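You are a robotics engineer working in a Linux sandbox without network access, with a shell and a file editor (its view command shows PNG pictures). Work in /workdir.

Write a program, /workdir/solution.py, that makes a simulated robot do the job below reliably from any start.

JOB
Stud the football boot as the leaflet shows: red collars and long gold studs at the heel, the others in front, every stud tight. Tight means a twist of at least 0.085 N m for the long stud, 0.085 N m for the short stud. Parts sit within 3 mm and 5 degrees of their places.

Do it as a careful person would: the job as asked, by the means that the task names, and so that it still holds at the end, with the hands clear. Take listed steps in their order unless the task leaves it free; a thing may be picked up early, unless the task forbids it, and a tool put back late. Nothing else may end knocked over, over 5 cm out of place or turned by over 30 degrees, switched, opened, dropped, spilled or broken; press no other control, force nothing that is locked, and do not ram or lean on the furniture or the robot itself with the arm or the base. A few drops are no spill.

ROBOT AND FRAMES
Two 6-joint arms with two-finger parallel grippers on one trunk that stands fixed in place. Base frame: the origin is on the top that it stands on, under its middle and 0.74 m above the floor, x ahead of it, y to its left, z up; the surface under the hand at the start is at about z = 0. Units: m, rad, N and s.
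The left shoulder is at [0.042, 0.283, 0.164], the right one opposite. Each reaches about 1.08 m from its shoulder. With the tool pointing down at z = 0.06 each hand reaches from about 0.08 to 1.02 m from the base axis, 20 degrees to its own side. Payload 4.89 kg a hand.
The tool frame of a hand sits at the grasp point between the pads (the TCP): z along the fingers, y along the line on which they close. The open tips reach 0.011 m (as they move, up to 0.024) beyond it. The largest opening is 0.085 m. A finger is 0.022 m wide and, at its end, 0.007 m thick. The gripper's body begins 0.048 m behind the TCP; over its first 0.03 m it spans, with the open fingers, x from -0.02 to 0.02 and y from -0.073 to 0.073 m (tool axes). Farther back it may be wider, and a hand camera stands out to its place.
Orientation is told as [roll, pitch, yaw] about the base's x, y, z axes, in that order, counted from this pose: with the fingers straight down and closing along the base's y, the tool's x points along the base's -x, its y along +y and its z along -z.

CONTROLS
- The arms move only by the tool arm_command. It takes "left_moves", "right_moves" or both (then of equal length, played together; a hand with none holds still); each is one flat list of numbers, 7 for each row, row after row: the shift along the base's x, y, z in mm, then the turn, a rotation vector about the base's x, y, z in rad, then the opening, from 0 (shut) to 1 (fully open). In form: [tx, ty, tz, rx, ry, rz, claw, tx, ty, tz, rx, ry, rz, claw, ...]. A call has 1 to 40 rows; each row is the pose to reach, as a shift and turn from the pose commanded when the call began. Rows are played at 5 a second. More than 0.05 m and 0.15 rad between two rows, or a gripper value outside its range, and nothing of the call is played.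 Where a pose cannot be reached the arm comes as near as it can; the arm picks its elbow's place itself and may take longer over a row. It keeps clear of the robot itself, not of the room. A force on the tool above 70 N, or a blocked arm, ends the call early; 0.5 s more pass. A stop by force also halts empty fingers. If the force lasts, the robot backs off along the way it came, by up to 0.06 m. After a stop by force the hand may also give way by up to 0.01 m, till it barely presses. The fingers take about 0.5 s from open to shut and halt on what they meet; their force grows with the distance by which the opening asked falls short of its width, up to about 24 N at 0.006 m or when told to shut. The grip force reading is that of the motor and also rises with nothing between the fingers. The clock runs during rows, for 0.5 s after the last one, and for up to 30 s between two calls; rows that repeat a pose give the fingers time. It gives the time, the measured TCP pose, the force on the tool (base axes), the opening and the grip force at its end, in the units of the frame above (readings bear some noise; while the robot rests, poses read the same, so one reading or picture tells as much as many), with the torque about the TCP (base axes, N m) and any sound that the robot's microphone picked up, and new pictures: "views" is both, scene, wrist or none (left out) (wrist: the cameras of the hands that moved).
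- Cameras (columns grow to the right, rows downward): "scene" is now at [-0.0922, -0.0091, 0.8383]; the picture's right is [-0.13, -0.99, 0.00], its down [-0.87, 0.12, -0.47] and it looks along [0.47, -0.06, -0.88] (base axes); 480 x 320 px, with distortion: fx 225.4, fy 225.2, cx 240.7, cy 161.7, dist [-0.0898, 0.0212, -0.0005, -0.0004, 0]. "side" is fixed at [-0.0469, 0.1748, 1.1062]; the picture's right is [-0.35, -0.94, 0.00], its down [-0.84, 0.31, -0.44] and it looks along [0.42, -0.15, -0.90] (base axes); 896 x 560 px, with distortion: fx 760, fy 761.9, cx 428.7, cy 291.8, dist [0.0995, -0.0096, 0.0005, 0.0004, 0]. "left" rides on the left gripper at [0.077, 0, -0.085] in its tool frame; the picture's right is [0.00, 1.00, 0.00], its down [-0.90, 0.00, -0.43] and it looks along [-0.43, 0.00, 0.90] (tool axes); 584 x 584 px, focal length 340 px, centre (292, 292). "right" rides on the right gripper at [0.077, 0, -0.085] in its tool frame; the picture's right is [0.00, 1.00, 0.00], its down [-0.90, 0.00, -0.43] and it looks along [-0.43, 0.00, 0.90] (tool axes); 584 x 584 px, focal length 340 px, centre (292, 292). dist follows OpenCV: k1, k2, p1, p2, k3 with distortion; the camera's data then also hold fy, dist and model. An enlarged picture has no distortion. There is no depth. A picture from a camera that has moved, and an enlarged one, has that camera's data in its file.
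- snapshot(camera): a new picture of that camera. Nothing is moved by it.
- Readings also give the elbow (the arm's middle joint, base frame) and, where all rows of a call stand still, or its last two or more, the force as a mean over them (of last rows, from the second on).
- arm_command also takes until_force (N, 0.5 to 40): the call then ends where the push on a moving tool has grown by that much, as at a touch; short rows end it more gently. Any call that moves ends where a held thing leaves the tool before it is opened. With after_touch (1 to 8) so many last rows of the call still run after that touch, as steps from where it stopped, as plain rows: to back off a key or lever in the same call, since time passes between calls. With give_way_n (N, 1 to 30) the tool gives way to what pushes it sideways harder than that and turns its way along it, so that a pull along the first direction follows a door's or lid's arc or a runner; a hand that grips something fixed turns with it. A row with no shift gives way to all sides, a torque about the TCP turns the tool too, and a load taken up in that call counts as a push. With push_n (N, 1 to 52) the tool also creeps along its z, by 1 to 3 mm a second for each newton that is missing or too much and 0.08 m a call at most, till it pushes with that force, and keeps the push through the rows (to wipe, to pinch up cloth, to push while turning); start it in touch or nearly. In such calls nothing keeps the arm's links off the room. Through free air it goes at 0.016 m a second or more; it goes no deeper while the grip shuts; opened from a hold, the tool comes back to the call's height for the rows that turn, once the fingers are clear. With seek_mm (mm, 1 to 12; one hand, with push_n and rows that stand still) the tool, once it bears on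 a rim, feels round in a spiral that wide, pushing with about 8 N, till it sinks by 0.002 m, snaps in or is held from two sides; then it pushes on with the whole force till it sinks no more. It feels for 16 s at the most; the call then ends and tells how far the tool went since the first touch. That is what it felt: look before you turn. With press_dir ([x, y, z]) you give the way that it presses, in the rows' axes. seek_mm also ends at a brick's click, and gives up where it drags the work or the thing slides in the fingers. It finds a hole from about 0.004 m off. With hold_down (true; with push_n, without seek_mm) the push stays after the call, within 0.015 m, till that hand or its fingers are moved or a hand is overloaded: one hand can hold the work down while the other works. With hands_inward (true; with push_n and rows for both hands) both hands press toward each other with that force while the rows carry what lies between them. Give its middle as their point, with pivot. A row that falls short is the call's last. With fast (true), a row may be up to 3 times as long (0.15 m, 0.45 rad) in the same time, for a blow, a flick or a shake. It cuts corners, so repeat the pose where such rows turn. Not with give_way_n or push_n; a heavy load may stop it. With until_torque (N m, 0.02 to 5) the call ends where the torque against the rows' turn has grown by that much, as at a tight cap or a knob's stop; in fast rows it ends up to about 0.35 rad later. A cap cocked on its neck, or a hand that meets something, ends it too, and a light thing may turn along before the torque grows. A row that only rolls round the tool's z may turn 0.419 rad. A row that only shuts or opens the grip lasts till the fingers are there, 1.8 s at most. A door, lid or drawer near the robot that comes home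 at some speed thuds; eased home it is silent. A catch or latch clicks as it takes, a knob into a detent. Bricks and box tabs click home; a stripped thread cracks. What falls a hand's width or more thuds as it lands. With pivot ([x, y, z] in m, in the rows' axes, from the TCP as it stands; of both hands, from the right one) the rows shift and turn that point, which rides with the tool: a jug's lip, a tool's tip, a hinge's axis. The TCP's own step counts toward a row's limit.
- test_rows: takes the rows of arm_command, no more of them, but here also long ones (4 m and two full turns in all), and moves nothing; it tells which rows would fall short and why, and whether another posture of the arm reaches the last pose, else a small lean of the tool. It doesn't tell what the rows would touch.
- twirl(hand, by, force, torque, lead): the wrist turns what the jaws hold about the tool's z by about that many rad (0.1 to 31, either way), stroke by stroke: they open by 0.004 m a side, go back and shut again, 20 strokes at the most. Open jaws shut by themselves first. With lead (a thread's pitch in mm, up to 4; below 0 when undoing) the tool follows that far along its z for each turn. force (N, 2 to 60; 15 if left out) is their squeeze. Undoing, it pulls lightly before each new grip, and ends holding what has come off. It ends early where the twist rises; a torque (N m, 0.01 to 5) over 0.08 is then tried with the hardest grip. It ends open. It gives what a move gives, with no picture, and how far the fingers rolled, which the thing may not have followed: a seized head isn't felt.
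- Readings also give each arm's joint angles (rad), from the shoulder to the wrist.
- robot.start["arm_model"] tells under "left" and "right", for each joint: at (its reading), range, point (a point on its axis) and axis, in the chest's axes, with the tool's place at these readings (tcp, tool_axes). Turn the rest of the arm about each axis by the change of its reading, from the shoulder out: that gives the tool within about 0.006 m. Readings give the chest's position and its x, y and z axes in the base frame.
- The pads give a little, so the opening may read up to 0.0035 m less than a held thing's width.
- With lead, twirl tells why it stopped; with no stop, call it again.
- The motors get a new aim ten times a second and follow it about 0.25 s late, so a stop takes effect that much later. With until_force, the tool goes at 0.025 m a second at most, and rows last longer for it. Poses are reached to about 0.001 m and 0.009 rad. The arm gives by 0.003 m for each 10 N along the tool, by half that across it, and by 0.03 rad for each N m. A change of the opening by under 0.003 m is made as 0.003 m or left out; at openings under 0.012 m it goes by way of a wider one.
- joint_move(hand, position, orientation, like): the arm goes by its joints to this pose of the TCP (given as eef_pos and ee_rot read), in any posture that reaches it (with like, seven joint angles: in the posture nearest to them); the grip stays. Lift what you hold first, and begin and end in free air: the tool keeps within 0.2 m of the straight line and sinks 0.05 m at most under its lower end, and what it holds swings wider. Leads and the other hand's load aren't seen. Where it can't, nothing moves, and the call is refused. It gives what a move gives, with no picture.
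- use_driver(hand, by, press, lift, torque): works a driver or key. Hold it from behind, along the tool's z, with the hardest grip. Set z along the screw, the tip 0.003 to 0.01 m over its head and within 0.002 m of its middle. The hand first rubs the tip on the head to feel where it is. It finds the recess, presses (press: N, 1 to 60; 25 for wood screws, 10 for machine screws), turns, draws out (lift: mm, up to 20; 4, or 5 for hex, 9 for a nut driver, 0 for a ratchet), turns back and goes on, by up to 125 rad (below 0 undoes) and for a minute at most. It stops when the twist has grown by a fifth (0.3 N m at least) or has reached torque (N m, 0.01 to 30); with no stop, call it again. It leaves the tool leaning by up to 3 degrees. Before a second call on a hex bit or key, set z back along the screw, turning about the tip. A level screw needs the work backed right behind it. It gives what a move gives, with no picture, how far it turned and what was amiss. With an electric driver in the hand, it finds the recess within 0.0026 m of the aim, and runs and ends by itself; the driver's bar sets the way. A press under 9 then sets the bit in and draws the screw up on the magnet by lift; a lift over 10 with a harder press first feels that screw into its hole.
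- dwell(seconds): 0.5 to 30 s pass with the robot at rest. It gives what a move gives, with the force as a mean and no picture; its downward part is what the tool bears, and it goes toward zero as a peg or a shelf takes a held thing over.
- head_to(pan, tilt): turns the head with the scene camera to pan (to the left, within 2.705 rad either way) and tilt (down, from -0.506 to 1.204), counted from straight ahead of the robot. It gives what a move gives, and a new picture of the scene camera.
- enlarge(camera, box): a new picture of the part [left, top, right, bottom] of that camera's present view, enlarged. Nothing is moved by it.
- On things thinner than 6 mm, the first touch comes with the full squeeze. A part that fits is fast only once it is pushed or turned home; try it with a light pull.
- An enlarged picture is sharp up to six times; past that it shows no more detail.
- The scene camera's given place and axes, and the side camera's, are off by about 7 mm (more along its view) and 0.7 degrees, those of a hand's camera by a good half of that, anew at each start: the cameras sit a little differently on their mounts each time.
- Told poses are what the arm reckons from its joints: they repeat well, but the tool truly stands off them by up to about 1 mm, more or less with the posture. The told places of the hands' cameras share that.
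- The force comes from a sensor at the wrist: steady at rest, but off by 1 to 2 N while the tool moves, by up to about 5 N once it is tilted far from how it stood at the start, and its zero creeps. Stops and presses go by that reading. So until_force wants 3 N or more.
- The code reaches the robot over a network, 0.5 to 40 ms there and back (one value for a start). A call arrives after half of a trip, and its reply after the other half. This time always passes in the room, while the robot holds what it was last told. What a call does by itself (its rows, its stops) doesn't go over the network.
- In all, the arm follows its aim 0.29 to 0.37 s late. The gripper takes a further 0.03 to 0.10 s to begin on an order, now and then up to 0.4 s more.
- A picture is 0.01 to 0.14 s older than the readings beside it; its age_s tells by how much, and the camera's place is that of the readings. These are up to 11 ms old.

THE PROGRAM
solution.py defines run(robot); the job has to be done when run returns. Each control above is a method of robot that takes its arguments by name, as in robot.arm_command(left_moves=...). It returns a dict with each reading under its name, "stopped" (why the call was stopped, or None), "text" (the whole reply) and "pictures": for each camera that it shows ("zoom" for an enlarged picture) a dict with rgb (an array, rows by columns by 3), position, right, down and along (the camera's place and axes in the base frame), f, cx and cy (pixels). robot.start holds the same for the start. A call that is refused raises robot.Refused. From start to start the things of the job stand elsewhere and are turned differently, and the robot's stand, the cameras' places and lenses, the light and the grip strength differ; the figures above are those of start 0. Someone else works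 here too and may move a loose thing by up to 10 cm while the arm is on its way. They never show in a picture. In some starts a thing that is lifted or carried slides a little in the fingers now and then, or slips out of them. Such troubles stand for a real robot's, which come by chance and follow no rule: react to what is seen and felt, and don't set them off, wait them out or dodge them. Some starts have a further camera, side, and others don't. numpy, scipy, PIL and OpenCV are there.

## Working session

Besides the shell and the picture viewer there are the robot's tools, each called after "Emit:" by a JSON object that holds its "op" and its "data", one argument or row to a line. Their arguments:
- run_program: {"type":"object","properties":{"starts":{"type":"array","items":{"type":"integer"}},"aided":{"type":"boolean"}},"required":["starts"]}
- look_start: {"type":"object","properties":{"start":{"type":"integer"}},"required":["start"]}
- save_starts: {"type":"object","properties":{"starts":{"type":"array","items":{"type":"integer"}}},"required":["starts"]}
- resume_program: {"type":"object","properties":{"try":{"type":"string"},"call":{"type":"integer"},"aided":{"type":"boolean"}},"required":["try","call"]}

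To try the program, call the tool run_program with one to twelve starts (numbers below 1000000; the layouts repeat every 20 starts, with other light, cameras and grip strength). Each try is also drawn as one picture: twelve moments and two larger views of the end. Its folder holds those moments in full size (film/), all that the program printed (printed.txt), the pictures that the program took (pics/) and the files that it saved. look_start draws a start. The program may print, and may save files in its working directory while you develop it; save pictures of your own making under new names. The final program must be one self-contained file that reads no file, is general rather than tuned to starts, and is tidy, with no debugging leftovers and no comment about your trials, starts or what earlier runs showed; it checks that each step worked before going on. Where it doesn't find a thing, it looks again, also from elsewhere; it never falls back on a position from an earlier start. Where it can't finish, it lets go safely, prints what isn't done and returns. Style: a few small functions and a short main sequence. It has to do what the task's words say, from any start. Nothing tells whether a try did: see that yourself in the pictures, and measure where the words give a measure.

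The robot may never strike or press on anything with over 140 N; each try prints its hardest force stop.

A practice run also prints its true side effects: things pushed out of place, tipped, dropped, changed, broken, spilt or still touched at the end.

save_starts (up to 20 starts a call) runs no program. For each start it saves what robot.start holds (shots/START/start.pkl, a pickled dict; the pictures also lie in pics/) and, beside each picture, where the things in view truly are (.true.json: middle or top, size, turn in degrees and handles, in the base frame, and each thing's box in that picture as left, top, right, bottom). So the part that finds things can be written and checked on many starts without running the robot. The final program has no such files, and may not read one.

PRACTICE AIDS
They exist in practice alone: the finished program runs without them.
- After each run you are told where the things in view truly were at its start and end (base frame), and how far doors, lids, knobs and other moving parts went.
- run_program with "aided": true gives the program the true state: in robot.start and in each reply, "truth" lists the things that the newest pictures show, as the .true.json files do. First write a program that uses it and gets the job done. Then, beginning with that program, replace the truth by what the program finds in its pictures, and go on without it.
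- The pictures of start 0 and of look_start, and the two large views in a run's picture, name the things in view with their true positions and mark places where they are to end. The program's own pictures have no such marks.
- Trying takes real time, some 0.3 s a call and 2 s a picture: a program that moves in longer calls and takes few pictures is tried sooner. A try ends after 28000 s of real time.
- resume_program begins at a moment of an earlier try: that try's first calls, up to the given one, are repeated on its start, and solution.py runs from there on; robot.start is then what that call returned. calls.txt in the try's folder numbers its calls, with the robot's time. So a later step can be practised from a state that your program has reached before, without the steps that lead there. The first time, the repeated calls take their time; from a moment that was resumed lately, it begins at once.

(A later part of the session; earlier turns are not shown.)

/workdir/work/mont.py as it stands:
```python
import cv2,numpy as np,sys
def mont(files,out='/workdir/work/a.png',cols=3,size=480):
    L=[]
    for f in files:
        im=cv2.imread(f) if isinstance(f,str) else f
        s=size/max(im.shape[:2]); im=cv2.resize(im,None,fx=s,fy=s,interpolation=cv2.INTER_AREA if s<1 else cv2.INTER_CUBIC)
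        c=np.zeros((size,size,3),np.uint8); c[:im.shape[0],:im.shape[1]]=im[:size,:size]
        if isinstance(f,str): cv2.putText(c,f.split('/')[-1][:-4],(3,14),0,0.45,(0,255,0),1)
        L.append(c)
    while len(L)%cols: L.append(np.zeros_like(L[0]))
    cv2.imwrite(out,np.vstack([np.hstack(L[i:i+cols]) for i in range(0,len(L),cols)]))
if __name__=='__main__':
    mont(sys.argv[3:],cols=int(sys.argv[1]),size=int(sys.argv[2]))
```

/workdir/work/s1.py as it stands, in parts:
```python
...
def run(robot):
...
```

View /workdir/work/a.png

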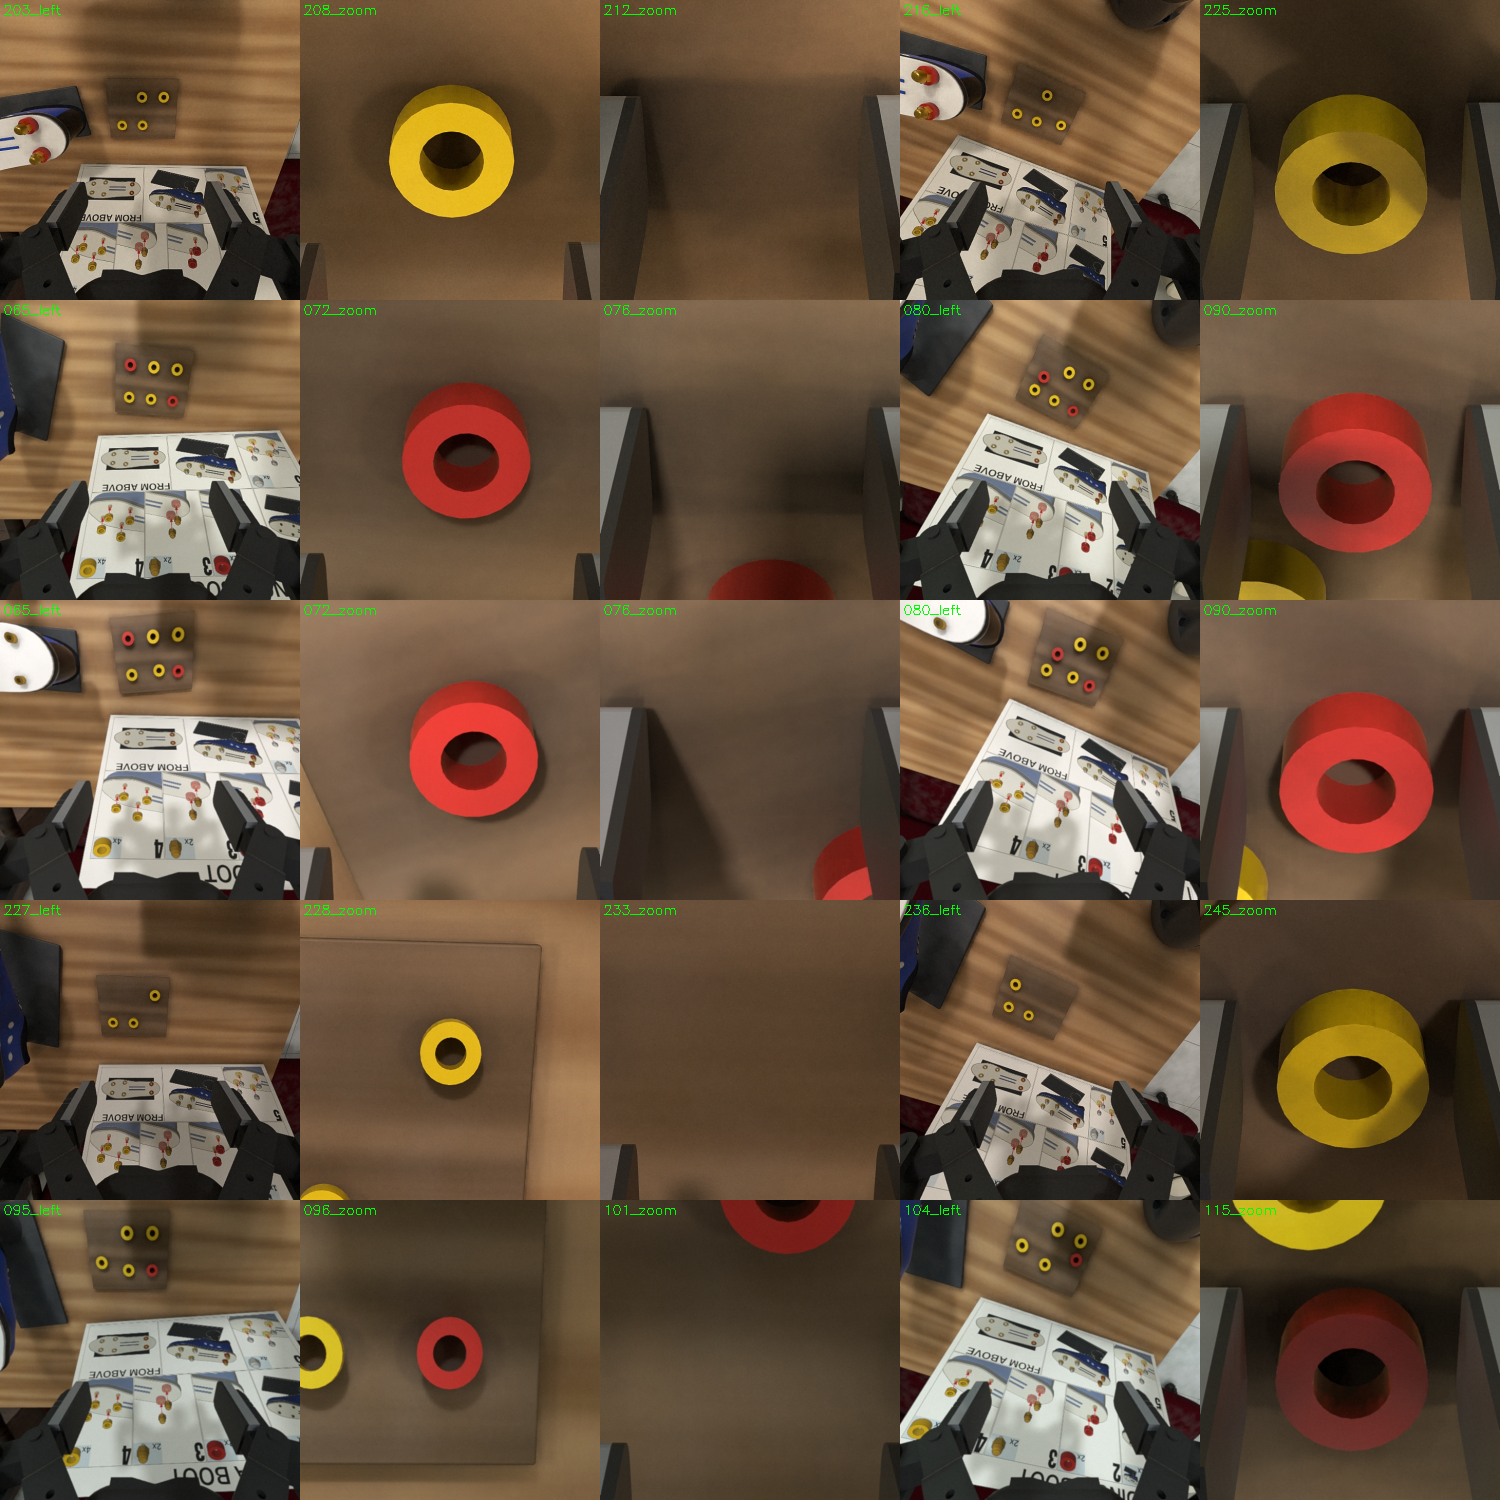

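Emit:
{"op": "run_program", "data": {
  "starts": [312,313,314,315,316,317,318,319]
}}

```text
start 312: the program ran to its end; ended at 1376 s after 393 calls; force stops 0; side effects: none; picture: runs/026_start312/film.png
truly, at the start (base frame, m): football boot middle [0.305, 0.008, 0.086], turned -77.0 degrees; red stud collar middle [0.322, 0.298, 0.014], turned -100.0 degrees; red stud collar middle [0.248, 0.219, 0.014], turned -100.0 degrees; yellow stud collar middle [0.263, 0.308, 0.014], turned -100.0 degrees; yellow stud collar middle [0.255, 0.263, 0.014], turned -100.0 degrees; yellow stud collar middle [0.315, 0.253, 0.014], turned -100.0 degrees; yellow stud collar middle [0.307, 0.209, 0.014], turned -100.0 degrees; long stud middle [0.25, -0.233, 0.025], turned -90.0 degrees; long stud middle [0.31, -0.278, 0.025], turned -90.0 degrees; short stud middle [0.25, -0.188, 0.023], turned -90.0 degrees; short stud middle [0.31, -0.188, 0.023], turned -90.0 degrees; short stud middle [0.31, -0.233, 0.023], turned -90.0 degrees; short stud middle [0.25, -0.278, 0.023], turned -90.0 degrees; boot leaflet middle [0.495, 0.382, 0.133], turned -91.0 degrees; stud board middle [0.28, -0.233, 0.01], turned -90.0 degrees; collar board middle [0.285, 0.258, 0.005], turned -100.0 degrees
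truly, at the end (base frame, m): football boot middle [0.305, 0.006, 0.086], turned -77.0 degrees; red stud collar middle [0.263, 0.097, 0.169], turned -100.0 degrees; red stud collar middle [0.303, 0.106, 0.169], turned -83.0 degrees; yellow stud collar middle [0.304, -0.082, 0.169], turned -101.0 degrees; yellow stud collar middle [0.341, -0.016, 0.169], turned -100.0 degrees; yellow stud collar middle [0.285, -0.03, 0.169], turned -101.0 degrees; yellow stud collar middle [0.347, -0.072, 0.169], turned -130.0 degrees; long stud middle [0.262, 0.096, 0.178], turned 84.0 degrees; long stud middle [0.303, 0.106, 0.178], turned 85.0 degrees; short stud middle [0.34, -0.017, 0.176], turned 85.0 degrees; short stud middle [0.346, -0.072, 0.176], turned -35.0 degrees; short stud middle [0.303, -0.082, 0.176], turned 83.0 degrees; short stud middle [0.284, -0.03, 0.176], turned 70.0 degrees

start 313: the program ran to its end; ended at 1460 s after 403 calls; force stops 0; side effects: none; picture: runs/026_start313/film.png
truly, at the start (base frame, m): football boot middle [0.319, -0.047, 0.086], turned 30.0 degrees; red stud collar middle [0.315, 0.275, 0.014], turned -90.0 degrees; red stud collar middle [0.255, 0.185, 0.014], turned -90.0 degrees; yellow stud collar middle [0.255, 0.275, 0.014], turned -90.0 degrees; yellow stud collar middle [0.255, 0.23, 0.014], turned -90.0 degrees; yellow stud collar middle [0.315, 0.23, 0.014], turned -90.0 degrees; yellow stud collar middle [0.299, 0.188, 0.014], turned 52.0 degrees; long stud middle [0.25, -0.282, 0.025], turned -94.0 degrees; long stud middle [0.306, -0.332, 0.025], turned -94.0 degrees; short stud middle [0.253, -0.238, 0.023], turned -94.0 degrees; short stud middle [0.313, -0.242, 0.023], turned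 -94.0 degrees; short stud middle [0.31, -0.287, 0.023], turned -94.0 degrees; short stud middle [0.246, -0.327, 0.023], turned -94.0 degrees; boot leaflet middle [0.504, 0.337, 0.133], turned -84.0 degrees; stud board middle [0.28, -0.285, 0.01], turned -94.0 degrees
truly, at the end (base frame, m): football boot middle [0.319, -0.048, 0.086], turned 30.0 degrees; red stud collar middle [0.245, -0.115, 0.169], turned -98.0 degrees; red stud collar middle [0.224, -0.079, 0.169], turned -91.0 degrees; yellow stud collar middle [0.404, -0.025, 0.169], turned -90.0 degrees; yellow stud collar middle [0.382, 0.013, 0.169], turned -91.0 degrees; yellow stud collar middle [0.36, -0.058, 0.169], turned -90.0 degrees; yellow stud collar middle [0.331, -0.008, 0.169], turned 51.0 degrees; long stud middle [0.224, -0.078, 0.178], turned 81.0 degrees; long stud middle [0.245, -0.115, 0.178], turned 85.0 degrees; short stud middle [0.331, -0.008, 0.176], turned 85.0 degrees; short stud middle [0.382, 0.013, 0.176], turned 83.0 degrees; short stud middle [0.36, -0.058, 0.176], turned 84.0 degrees; short stud middle [0.404, -0.025, 0.176], turned 83.0 degrees
red collar for socket 2: it is no longer where it was seen

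start 314: the program ran to its end; ended at 1379 s after 394 calls; force stops 0; side effects: none; picture: runs/026_start314/film.png
truly, at the start (base frame, m): football boot middle [0.344, -0.014, 0.086], turned -79.0 degrees; red stud collar middle [0.371, 0.273, 0.014], turned -91.0 degrees; red stud collar middle [0.323, 0.173, 0.014], turned -10.0 degrees; yellow stud collar middle [0.311, 0.274, 0.014], turned -91.0 degrees; yellow stud collar middle [0.311, 0.229, 0.014], turned -91.0 degrees; yellow stud collar middle [0.371, 0.228, 0.014], turned -91.0 degrees; yellow stud collar middle [0.37, 0.183, 0.014], turned -91.0 degrees; long stud middle [0.302, -0.277, 0.025], turned -91.0 degrees; long stud middle [0.362, -0.323, 0.025], turned -91.0 degrees; short stud middle [0.303, -0.232, 0.023], turned -91.0 degrees; short stud middle [0.363, -0.233, 0.023], turned -91.0 degrees; short stud middle [0.362, -0.278, 0.023], turned -91.0 degrees; short stud middle [0.302, -0.322, 0.023], turned -91.0 degrees; boot leaflet middle [0.573, 0.289, 0.133], turned -83.0 degrees; stud board middle [0.332, -0.277, 0.01], turned -91.0 degrees; collar board middle [0.341, 0.229, 0.005], turned -91.0 degrees
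truly, at the end (base frame, m): football boot middle [0.343, -0.015, 0.086], turned -79.0 degrees; red stud collar middle [0.304, 0.077, 0.169], turned -90.0 degrees; red stud collar middle [0.345, 0.085, 0.169], turned -56.0 degrees; yellow stud collar middle [0.381, -0.094, 0.169], turned -91.0 degrees; yellow stud collar middle [0.377, -0.04, 0.169], turned -92.0 degrees; yellow stud collar middle [0.321, -0.05, 0.169], turned -91.0 degrees; yellow stud collar middle [0.338, -0.103, 0.169], turned -108.0 degrees; long stud middle [0.345, 0.085, 0.178], turned 84.0 degrees; long stud middle [0.304, 0.077, 0.178], turned 84.0 degrees; short stud middle [0.338, -0.103, 0.176], turned 83.0 degrees; short stud middle [0.32, -0.05, 0.176], turned 85.0 degrees; short stud middle [0.381, -0.094, 0.176], turned 84.0 degrees; short stud middle [0.377, -0.039, 0.176], turned 79.0 degrees

start 315: the program ran to its end; ended at 1398 s after 403 calls; force stops 0; side effects: none; picture: runs/026_start315/film.png
truly, at the start (base frame, m): football boot middle [0.301, 0.004, 0.086], turned -70.0 degrees; red stud collar middle [0.307, 0.322, 0.014], turned -83.0 degrees; red stud collar middle [0.258, 0.226, 0.014], turned -83.0 degrees; yellow stud collar middle [0.248, 0.315, 0.014], turned -83.0 degrees; yellow stud collar middle [0.253, 0.271, 0.014], turned -83.0 degrees; yellow stud collar middle [0.313, 0.278, 0.014], turned -83.0 degrees; yellow stud collar middle [0.318, 0.233, 0.014], turned -83.0 degrees; long stud middle [0.255, -0.24, 0.025], turned -90.0 degrees; long stud middle [0.315, -0.285, 0.025], turned -90.0 degrees; short stud middle [0.255, -0.195, 0.023], turned -90.0 degrees; short stud middle [0.315, -0.195, 0.023], turned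 -90.0 degrees; short stud middle [0.315, -0.24, 0.023], turned -90.0 degrees; short stud middle [0.255, -0.285, 0.023], turned -90.0 degrees; boot leaflet middle [0.504, 0.4, 0.133], turned -91.0 degrees
truly, at the end (base frame, m): football boot middle [0.3, 0.003, 0.086], turned -71.0 degrees; red stud collar middle [0.287, 0.102, 0.169], turned -84.0 degrees; red stud collar middle [0.248, 0.088, 0.169], turned -84.0 degrees; yellow stud collar middle [0.337, -0.016, 0.169], turned -84.0 degrees; yellow stud collar middle [0.348, -0.07, 0.169], turned -106.0 degrees; yellow stud collar middle [0.283, -0.035, 0.169], turned -84.0 degrees; yellow stud collar middle [0.308, -0.085, 0.169], turned -83.0 degrees; long stud middle [0.247, 0.088, 0.178], turned 83.0 degrees; long stud middle [0.287, 0.102, 0.178], turned 83.0 degrees; short stud middle [0.337, -0.016, 0.176], turned 84.0 degrees; short stud middle [0.349, -0.07, 0.176], turned 145.0 degrees; short stud middle [0.282, -0.035, 0.176], turned 85.0 degrees; short stud middle [0.307, -0.085, 0.176], turned 85.0 degrees
yellow collar for socket 5: it is no longer where it was seen

start 316: the program ran to its end; ended at 1393 s after 396 calls; force stops 0; side effects: none; picture: runs/026_start316/film.png
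truly, at the start (base frame, m): football boot middle [0.295, -0.061, 0.086], turned -3.0 degrees; red stud collar middle [0.315, 0.325, 0.014], turned -90.0 degrees; red stud collar middle [0.255, 0.235, 0.014], turned -90.0 degrees; yellow stud collar middle [0.255, 0.325, 0.014], turned -90.0 degrees; yellow stud collar middle [0.236, 0.288, 0.014], turned -154.0 degrees; yellow stud collar middle [0.315, 0.28, 0.014], turned -90.0 degrees; yellow stud collar middle [0.315, 0.235, 0.014], turned -90.0 degrees; long stud middle [0.247, -0.216, 0.025], turned -90.0 degrees; long stud middle [0.307, -0.261, 0.025], turned -90.0 degrees; short stud middle [0.247, -0.171, 0.023], turned -90.0 degrees; short stud middle [0.307, -0.171, 0.023], turned -90.0 degrees; short stud middle [0.307, -0.216, 0.023], turned -90.0 degrees; short stud middle [0.247, -0.261, 0.023], turned -90.0 degrees; boot leaflet middle [0.505, 0.314, 0.133], turned -96.0 degrees; collar board middle [0.285, 0.28, 0.005], turned -90.0 degrees
truly, at the end (base frame, m): football boot middle [0.295, -0.062, 0.086], turned -4.0 degrees; red stud collar middle [0.196, -0.077, 0.169], turned -90.0 degrees; red stud collar middle [0.199, -0.035, 0.169], turned -91.0 degrees; yellow stud collar middle [0.38, -0.045, 0.169], turned -90.0 degrees; yellow stud collar middle [0.377, -0.089, 0.169], turned -154.0 degrees; yellow stud collar middle [0.326, -0.034, 0.169], turned -91.0 degrees; yellow stud collar middle [0.323, -0.092, 0.169], turned -91.0 degrees; long stud middle [0.195, -0.077, 0.178], turned 85.0 degrees; long stud middle [0.198, -0.035, 0.178], turned 86.0 degrees; short stud middle [0.326, -0.035, 0.176], turned 25.0 degrees; short stud middle [0.323, -0.093, 0.176], turned 26.0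 degrees; short stud middle [0.381, -0.045, 0.176], turned 86.0 degrees; short stud middle [0.378, -0.089, 0.176], turned 85.0 degrees

start 317: the program ran to its end; ended at 1357 s after 397 calls; force stops 0; side effects: none; picture: runs/026_start317/film.png
truly, at the start (base frame, m): football boot middle [0.254, -0.02, 0.086], turned 178.0 degrees; red stud collar middle [0.315, 0.326, 0.014], turned -89.0 degrees; red stud collar middle [0.258, 0.235, 0.014], turned -89.0 degrees; yellow stud collar middle [0.255, 0.325, 0.014], turned -89.0 degrees; yellow stud collar middle [0.257, 0.28, 0.014], turned -89.0 degrees; yellow stud collar middle [0.317, 0.281, 0.014], turned -89.0 degrees; yellow stud collar middle [0.318, 0.236, 0.014], turned -89.0 degrees; long stud middle [0.255, -0.218, 0.025], turned -87.0 degrees; long stud middle [0.317, -0.26, 0.025], turned -87.0 degrees; short stud middle [0.253, -0.174, 0.023], turned -87.0 degrees; short stud middle [0.313, -0.17, 0.023], turned -87.0 degrees; short stud middle [0.315, -0.215, 0.023], turned -87.0 degrees; short stud middle [0.257, -0.263, 0.023], turned -87.0 degrees; boot leaflet middle [0.509, 0.336, 0.133], turned -78.0 degrees; stud board middle [0.285, -0.217, 0.01], turned -87.0 degrees
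truly, at the end (base frame, m): football boot middle [0.253, -0.021, 0.086], turned 179.0 degrees; red stud collar middle [0.35, -0.044, 0.169], turned -88.0 degrees; red stud collar middle [0.351, -0.003, 0.169], turned -88.0 degrees; yellow stud collar middle [0.222, -0.049, 0.169], turned -88.0 degrees; yellow stud collar middle [0.223, 0.009, 0.169], turned -88.0 degrees; yellow stud collar middle [0.167, -0.041, 0.169], turned -87.0 degrees; yellow stud collar middle [0.168, 0.003, 0.169], turned -88.0 degrees; long stud middle [0.35, -0.045, 0.178], turned 84.0 degrees; long stud middle [0.351, -0.003, 0.178], turned 84.0 degrees; short stud middle [0.223, 0.009, 0.176], turned 84.0 degrees; short stud middle [0.168, 0.003, 0.176], turned 89.0 degrees; short stud middle [0.167, -0.041, 0.176], turned 84.0 degrees; short stud middle [0.222, -0.049, 0.176], turned 85.0 degrees

start 318: the program ran to its end; ended at 1430 s after 409 calls; force stops 0; side effects: none; picture: runs/026_start318/film.png
truly, at the start (base frame, m): football boot middle [0.279, -0.034, 0.086], turned 36.0 degrees; red stud collar middle [0.306, 0.284, 0.014], turned -86.0 degrees; red stud collar middle [0.259, 0.181, 0.014], turned 119.0 degrees; yellow stud collar middle [0.246, 0.28, 0.014], turned -86.0 degrees; yellow stud collar middle [0.249, 0.235, 0.014], turned -86.0 degrees; yellow stud collar middle [0.328, 0.237, 0.014], turned -88.0 degrees; yellow stud collar middle [0.326, 0.175, 0.014], turned -130.0 degrees; long stud middle [0.252, -0.262, 0.025], turned -89.0 degrees; long stud middle [0.313, -0.306, 0.025], turned -89.0 degrees; short stud middle [0.252, -0.217, 0.023], turned -89.0 degrees; short stud middle [0.312, -0.216, 0.023], turned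 -89.0 degrees; short stud middle [0.312, -0.261, 0.023], turned -89.0 degrees; short stud middle [0.253, -0.307, 0.023], turned -89.0 degrees; boot leaflet middle [0.495, 0.328, 0.133], turned -96.0 degrees; collar board middle [0.279, 0.237, 0.005], turned -86.0 degrees
truly, at the end (base frame, m): football boot middle [0.279, -0.034, 0.086], turned 36.0 degrees; red stud collar middle [0.186, -0.074, 0.169], turned -64.0 degrees; red stud collar middle [0.211, -0.108, 0.169], turned 118.0 degrees; yellow stud collar middle [0.335, 0.034, 0.169], turned -54.0 degrees; yellow stud collar middle [0.286, 0.007, 0.169], turned -86.0 degrees; yellow stud collar middle [0.32, -0.04, 0.169], turned -111.0 degrees; yellow stud collar middle [0.36, -0.002, 0.169], turned -131.0 degrees; long stud middle [0.187, -0.074, 0.178], turned 85.0 degrees; long stud middle [0.211, -0.108, 0.178], turned 86.0 degrees; short stud middle [0.32, -0.04, 0.176], turned 85.0 degrees; short stud middle [0.286, 0.007, 0.176], turned 85.0 degrees; short stud middle [0.36, -0.003, 0.176], turned 85.0 degrees; short stud middle [0.335, 0.033, 0.176], turned 85.0 degrees
yellow collar for socket 4: it is not between the fingers

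start 319: the program ran to its end; ended at 1404 s after 418 calls; force stops 0; side effects: none; picture: runs/026_start319/film.png
truly, at the start (base frame, m): football boot middle [0.248, -0.075, 0.086], turned 107.0 degrees; red stud collar middle [0.265, 0.225, 0.014], turned -90.0 degrees; red stud collar middle [0.205, 0.135, 0.014], turned -90.0 degrees; yellow stud collar middle [0.205, 0.225, 0.014], turned -90.0 degrees; yellow stud collar middle [0.205, 0.18, 0.014], turned -90.0 degrees; yellow stud collar middle [0.265, 0.18, 0.014], turned -90.0 degrees; yellow stud collar middle [0.265, 0.135, 0.014], turned -90.0 degrees; long stud middle [0.195, -0.329, 0.025], turned -90.0 degrees; long stud middle [0.255, -0.374, 0.025], turned -90.0 degrees; short stud middle [0.195, -0.284, 0.023], turned -90.0 degrees; short stud middle [0.255, -0.284, 0.023], turned -90.0 degrees; short stud middle [0.255, -0.329, 0.023], turned -90.0 degrees; yellow duster middle [0.322, -0.578, 0.022], its own corners [[0.292, -0.624, 0.001], [0.207, -0.565, 0.001], [0.358, -0.606, 0.052], [0.38, -0.661, 0.001]], 20% lying open; boot leaflet middle [0.441, 0.304, 0.133], turned -88.0 degrees
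truly, at the end (base frame, m): football boot middle [0.247, -0.075, 0.086], turned 107.0 degrees; red stud collar middle [0.296, -0.162, 0.169], turned -72.0 degrees; red stud collar middle [0.256, -0.175, 0.169], turned -59.0 degrees; yellow stud collar middle [0.243, 0.012, 0.169], turned -89.0 degrees; yellow stud collar middle [0.201, 0.0, 0.169], turned -89.0 degrees; yellow stud collar middle [0.21, -0.055, 0.169], turned -89.0 degrees; yellow stud collar middle [0.265, -0.038, 0.169], turned -89.0 degrees; long stud middle [0.255, -0.175, 0.178], turned 28.0 degrees; long stud middle [0.296, -0.163, 0.178], turned 85.0 degrees; short stud middle [0.21, -0.055, 0.176], turned 26.0 degrees; short stud middle [0.266, -0.038, 0.176], turned 148.0 degrees; short stud middle [0.201, 0.0, 0.176], turned 87.0 degrees; short stud middle [0.243, 0.012, 0.176], turned 28.0 degrees
red collar for socket 2: it is not between the fingers
```

View /workdir/runs/026_start319/film.png

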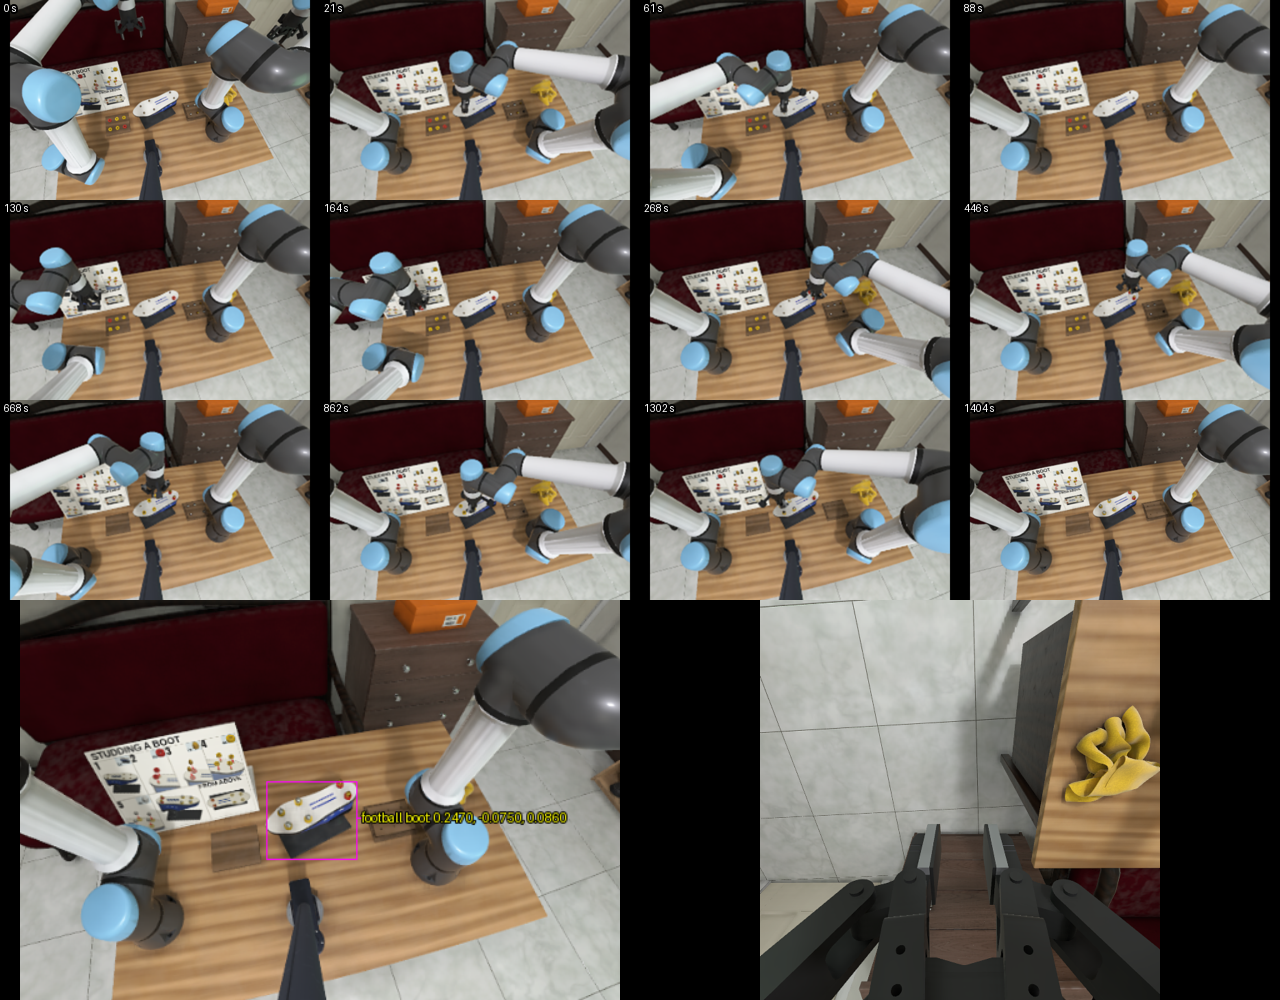

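```bash
cd /workdir; cat runs/025_start3*/printed.txt runs/026_start3*/printed.txt | sort | uniq -c; cmp solution.py work/s1.py && echo same
python3 - <<'E'
import glob,os,subprocess
files=[]
for s in (313,315,318,319):
    p=sorted(glob.glob(f'runs/026_start{s}/pics/*.png'))
    p=[f for f in p if int(os.path.basename(f)[:3])>60]
    idx=[i for i,f in enumerate(p) if f.endswith('left.png') or f.endswith('right.png')]
    for a,b in zip(idx,idx[1:]):
        if p[a].endswith('left.png') and b-a-1<5:
            print(s,[os.path.basename(f) for f in p[a:b+4]])
            files+=[p[a],p[b-2],p[b-1],p[b],p[b+3]]
subprocess.run(['python3','work/mont.py','5','300']+files)
E
```

```text
      2 red collar for socket 1: it is not between the fingers
      2 red collar for socket 2: it is no longer where it was seen
      1 red collar for socket 2: it is not between the fingers
      1 yellow collar for socket 3: it is not between the fingers
      1 yellow collar for socket 4: it is no longer where it was seen
      1 yellow collar for socket 4: it is not between the fingers
      1 yellow collar for socket 5: it is no longer where it was seen
same
313 ['095_left.png', '096_zoom.png', '101_zoom.png', '104_left.png', '105_zoom.png', '110_zoom.png', '114_zoom.png']
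315 ['254_left.png', '255_zoom.png', '259_zoom.png', '263_left.png', '264_zoom.png', '269_zoom.png', '273_zoom.png']
318 ['227_left.png', '228_zoom.png', '233_zoom.png', '237_zoom.png', '240_left.png', '241_zoom.png', '245_zoom.png', '249_zoom.png']
319 ['097_left.png', '098_zoom.png', '104_zoom.png', '108_zoom.png', '112_left.png', '113_zoom.png', '118_zoom.png', '122_zoom.png']
```

View /workdir/work/a.png

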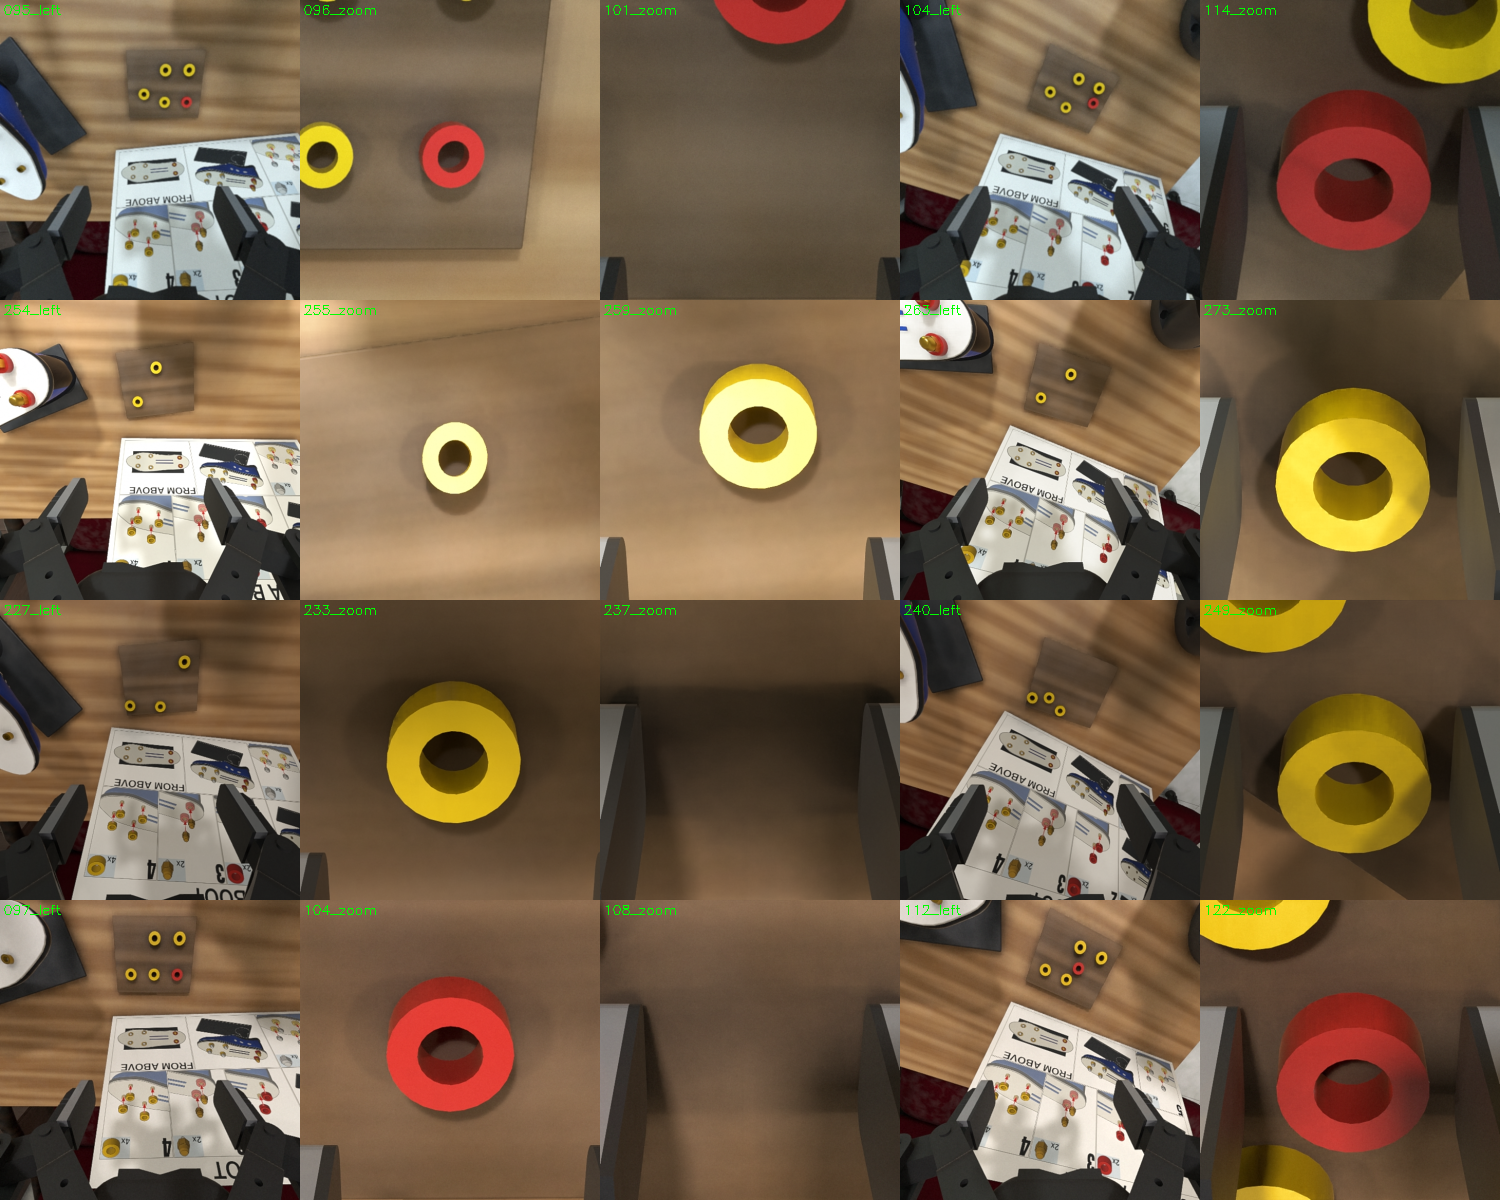

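```bash
cd /workdir; cat runs/026_start315/pics/259_zoom.json; echo; cat runs/026_start315/pics/255_zoom.json; echo; sed -n 252,266p runs/026_start315/calls.txt | cut -c1-260; ls work; cat work/lg.py | head -40
python3 - <<'E'
from PIL import Image
import numpy as np
im=np.array(Image.open('runs/026_start315/pics/259_zoom.png'))
print(im.shape)
h=im.shape[0]
for y in range(int(.18*h),int(.7*h),8): print(y, im[y,int(.527*h)])
E
```

```text
{"position": [0.1865, 0.2689, 0.1846], "right": [-0.0002, 1.0, -0.0012], "down": [0.9354, 0.0007, 0.3536], "along": [0.3536, -0.0011, -0.9354], "f": 2023.2, "cx": 327.8, "cy": 250.3, "age_s": 0.037}
{"position": [0.2527, 0.2539, 0.3843], "right": [0.0053, 1.0, 0.0018], "down": [0.9037, -0.0056, 0.4282], "along": [0.4281, -0.0007, -0.9037], "f": 2023.2, "cx": 232.4, "cy": 1263.3, "age_s": 0.044}
252 637.1 s arm_command
253 639.7 s arm_command
254 639.8 s snapshot
255 640.0 s enlarge
256 640.2 s test_rows
257 641.5 s arm_command
258 649.4 s arm_command
259 649.4 s enlarge
260 650.6 s arm_command
261 652.4 s arm_command
262 653.5 s arm_command
263 653.5 s enlarge
264 654.8 s arm_command
265 656.0 s arm_command
266 658.1 s arm_command
a.png
b.png
ba1.py
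base.py
c004.pkl
core.py
dev.py
dev2.py
dev2q.py
e1.py
hand.py
inject.py
layouts.pkl
lg.py
m2.py
mont.py
o1.py
o2.py
o3.py
ov.py
probe.py
s1.py
scenes0.png
scenes1.png
sole.png
t.py
t1.py
t2.py
t3.py
t4.py
v1.py
v2.py
v3.py
import sys,pickle,json,glob,os; sys.path.insert(0,'/workdir/work')
import numpy as np, cv2
from mont import mont
np.set_printoptions(suppress=True, linewidth=200, precision=4)
def rundir(n):
    n=n if isinstance(n,tuple) else (n,'*')
    return glob.glob(f'/workdir/runs/{int(n[0]):03d}_start{n[1]}')[0]
def runs(n): return sorted((n,int(d.split('start')[1])) for d in glob.glob(f'/workdir/runs/{int(n):03d}_start*'))
def log(n):
    L=pickle.load(open(rundir(n)+'/log.pkl','rb'))
    F=sorted((f for f in glob.glob(rundir(n)+'/pics/*.png') if not os.path.basename(f).startswith('000')),key=lambda f:int(os.path.basename(f).split('_')[0]))
    P=[e for e in L if e['call'] in('snapshot','enlarge','head_to')]
    for e,f in zip(P[::-1],F[::-1]): e['file']=f
    return L
def pic(e):
    f=e['file']
    p={k:(np.array(v) if isinstance(v,list) else v) for k,v in json.load(open(f[:-4]+'.json')).items()}
    p['rgb']=cv2.imread(f)[:,:,::-1].copy(); p['file']=f; return p
def shots(n,tag=''): return [e for e in log(n) if e['call'] in('snapshot','enlarge') and (tag in (e['tag'] or '') or tag in ' '.join(e['who']))]
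(584, 584, 3)
105 [125  98  70]
113 [126  99  71]
121 [118  94  67]
129 [195 160  30]
137 [204 168  30]
145 [225 185  29]
153 [234 206  66]
161 [255 255 165]
169 [255 255 170]
177 [255 255 171]
185 [255 255 174]
193 [254 254 174]
201 [255 255 176]
209 [72 49  4]
217 [62 41  4]
225 [58 39  3]
233 [61 41  5]
241 [73 53 26]
249 [99 78 55]
257 [106  82  60]
265 [104  82  59]
273 [105  83  59]
281 [173 142  42]
289 [178 143  18]
297 [181 147  17]
305 [186 150  16]
313 [206 167  15]
321 [255 255 176]
329 [255 255 174]
337 [255 255 174]
345 [254 254 173]
353 [255 255 173]
361 [254 254 171]
369 [118  90  55]
377 [114  87  57]
385 [121  93  63]
393 [142 111  78]
401 [162 129  93]
```

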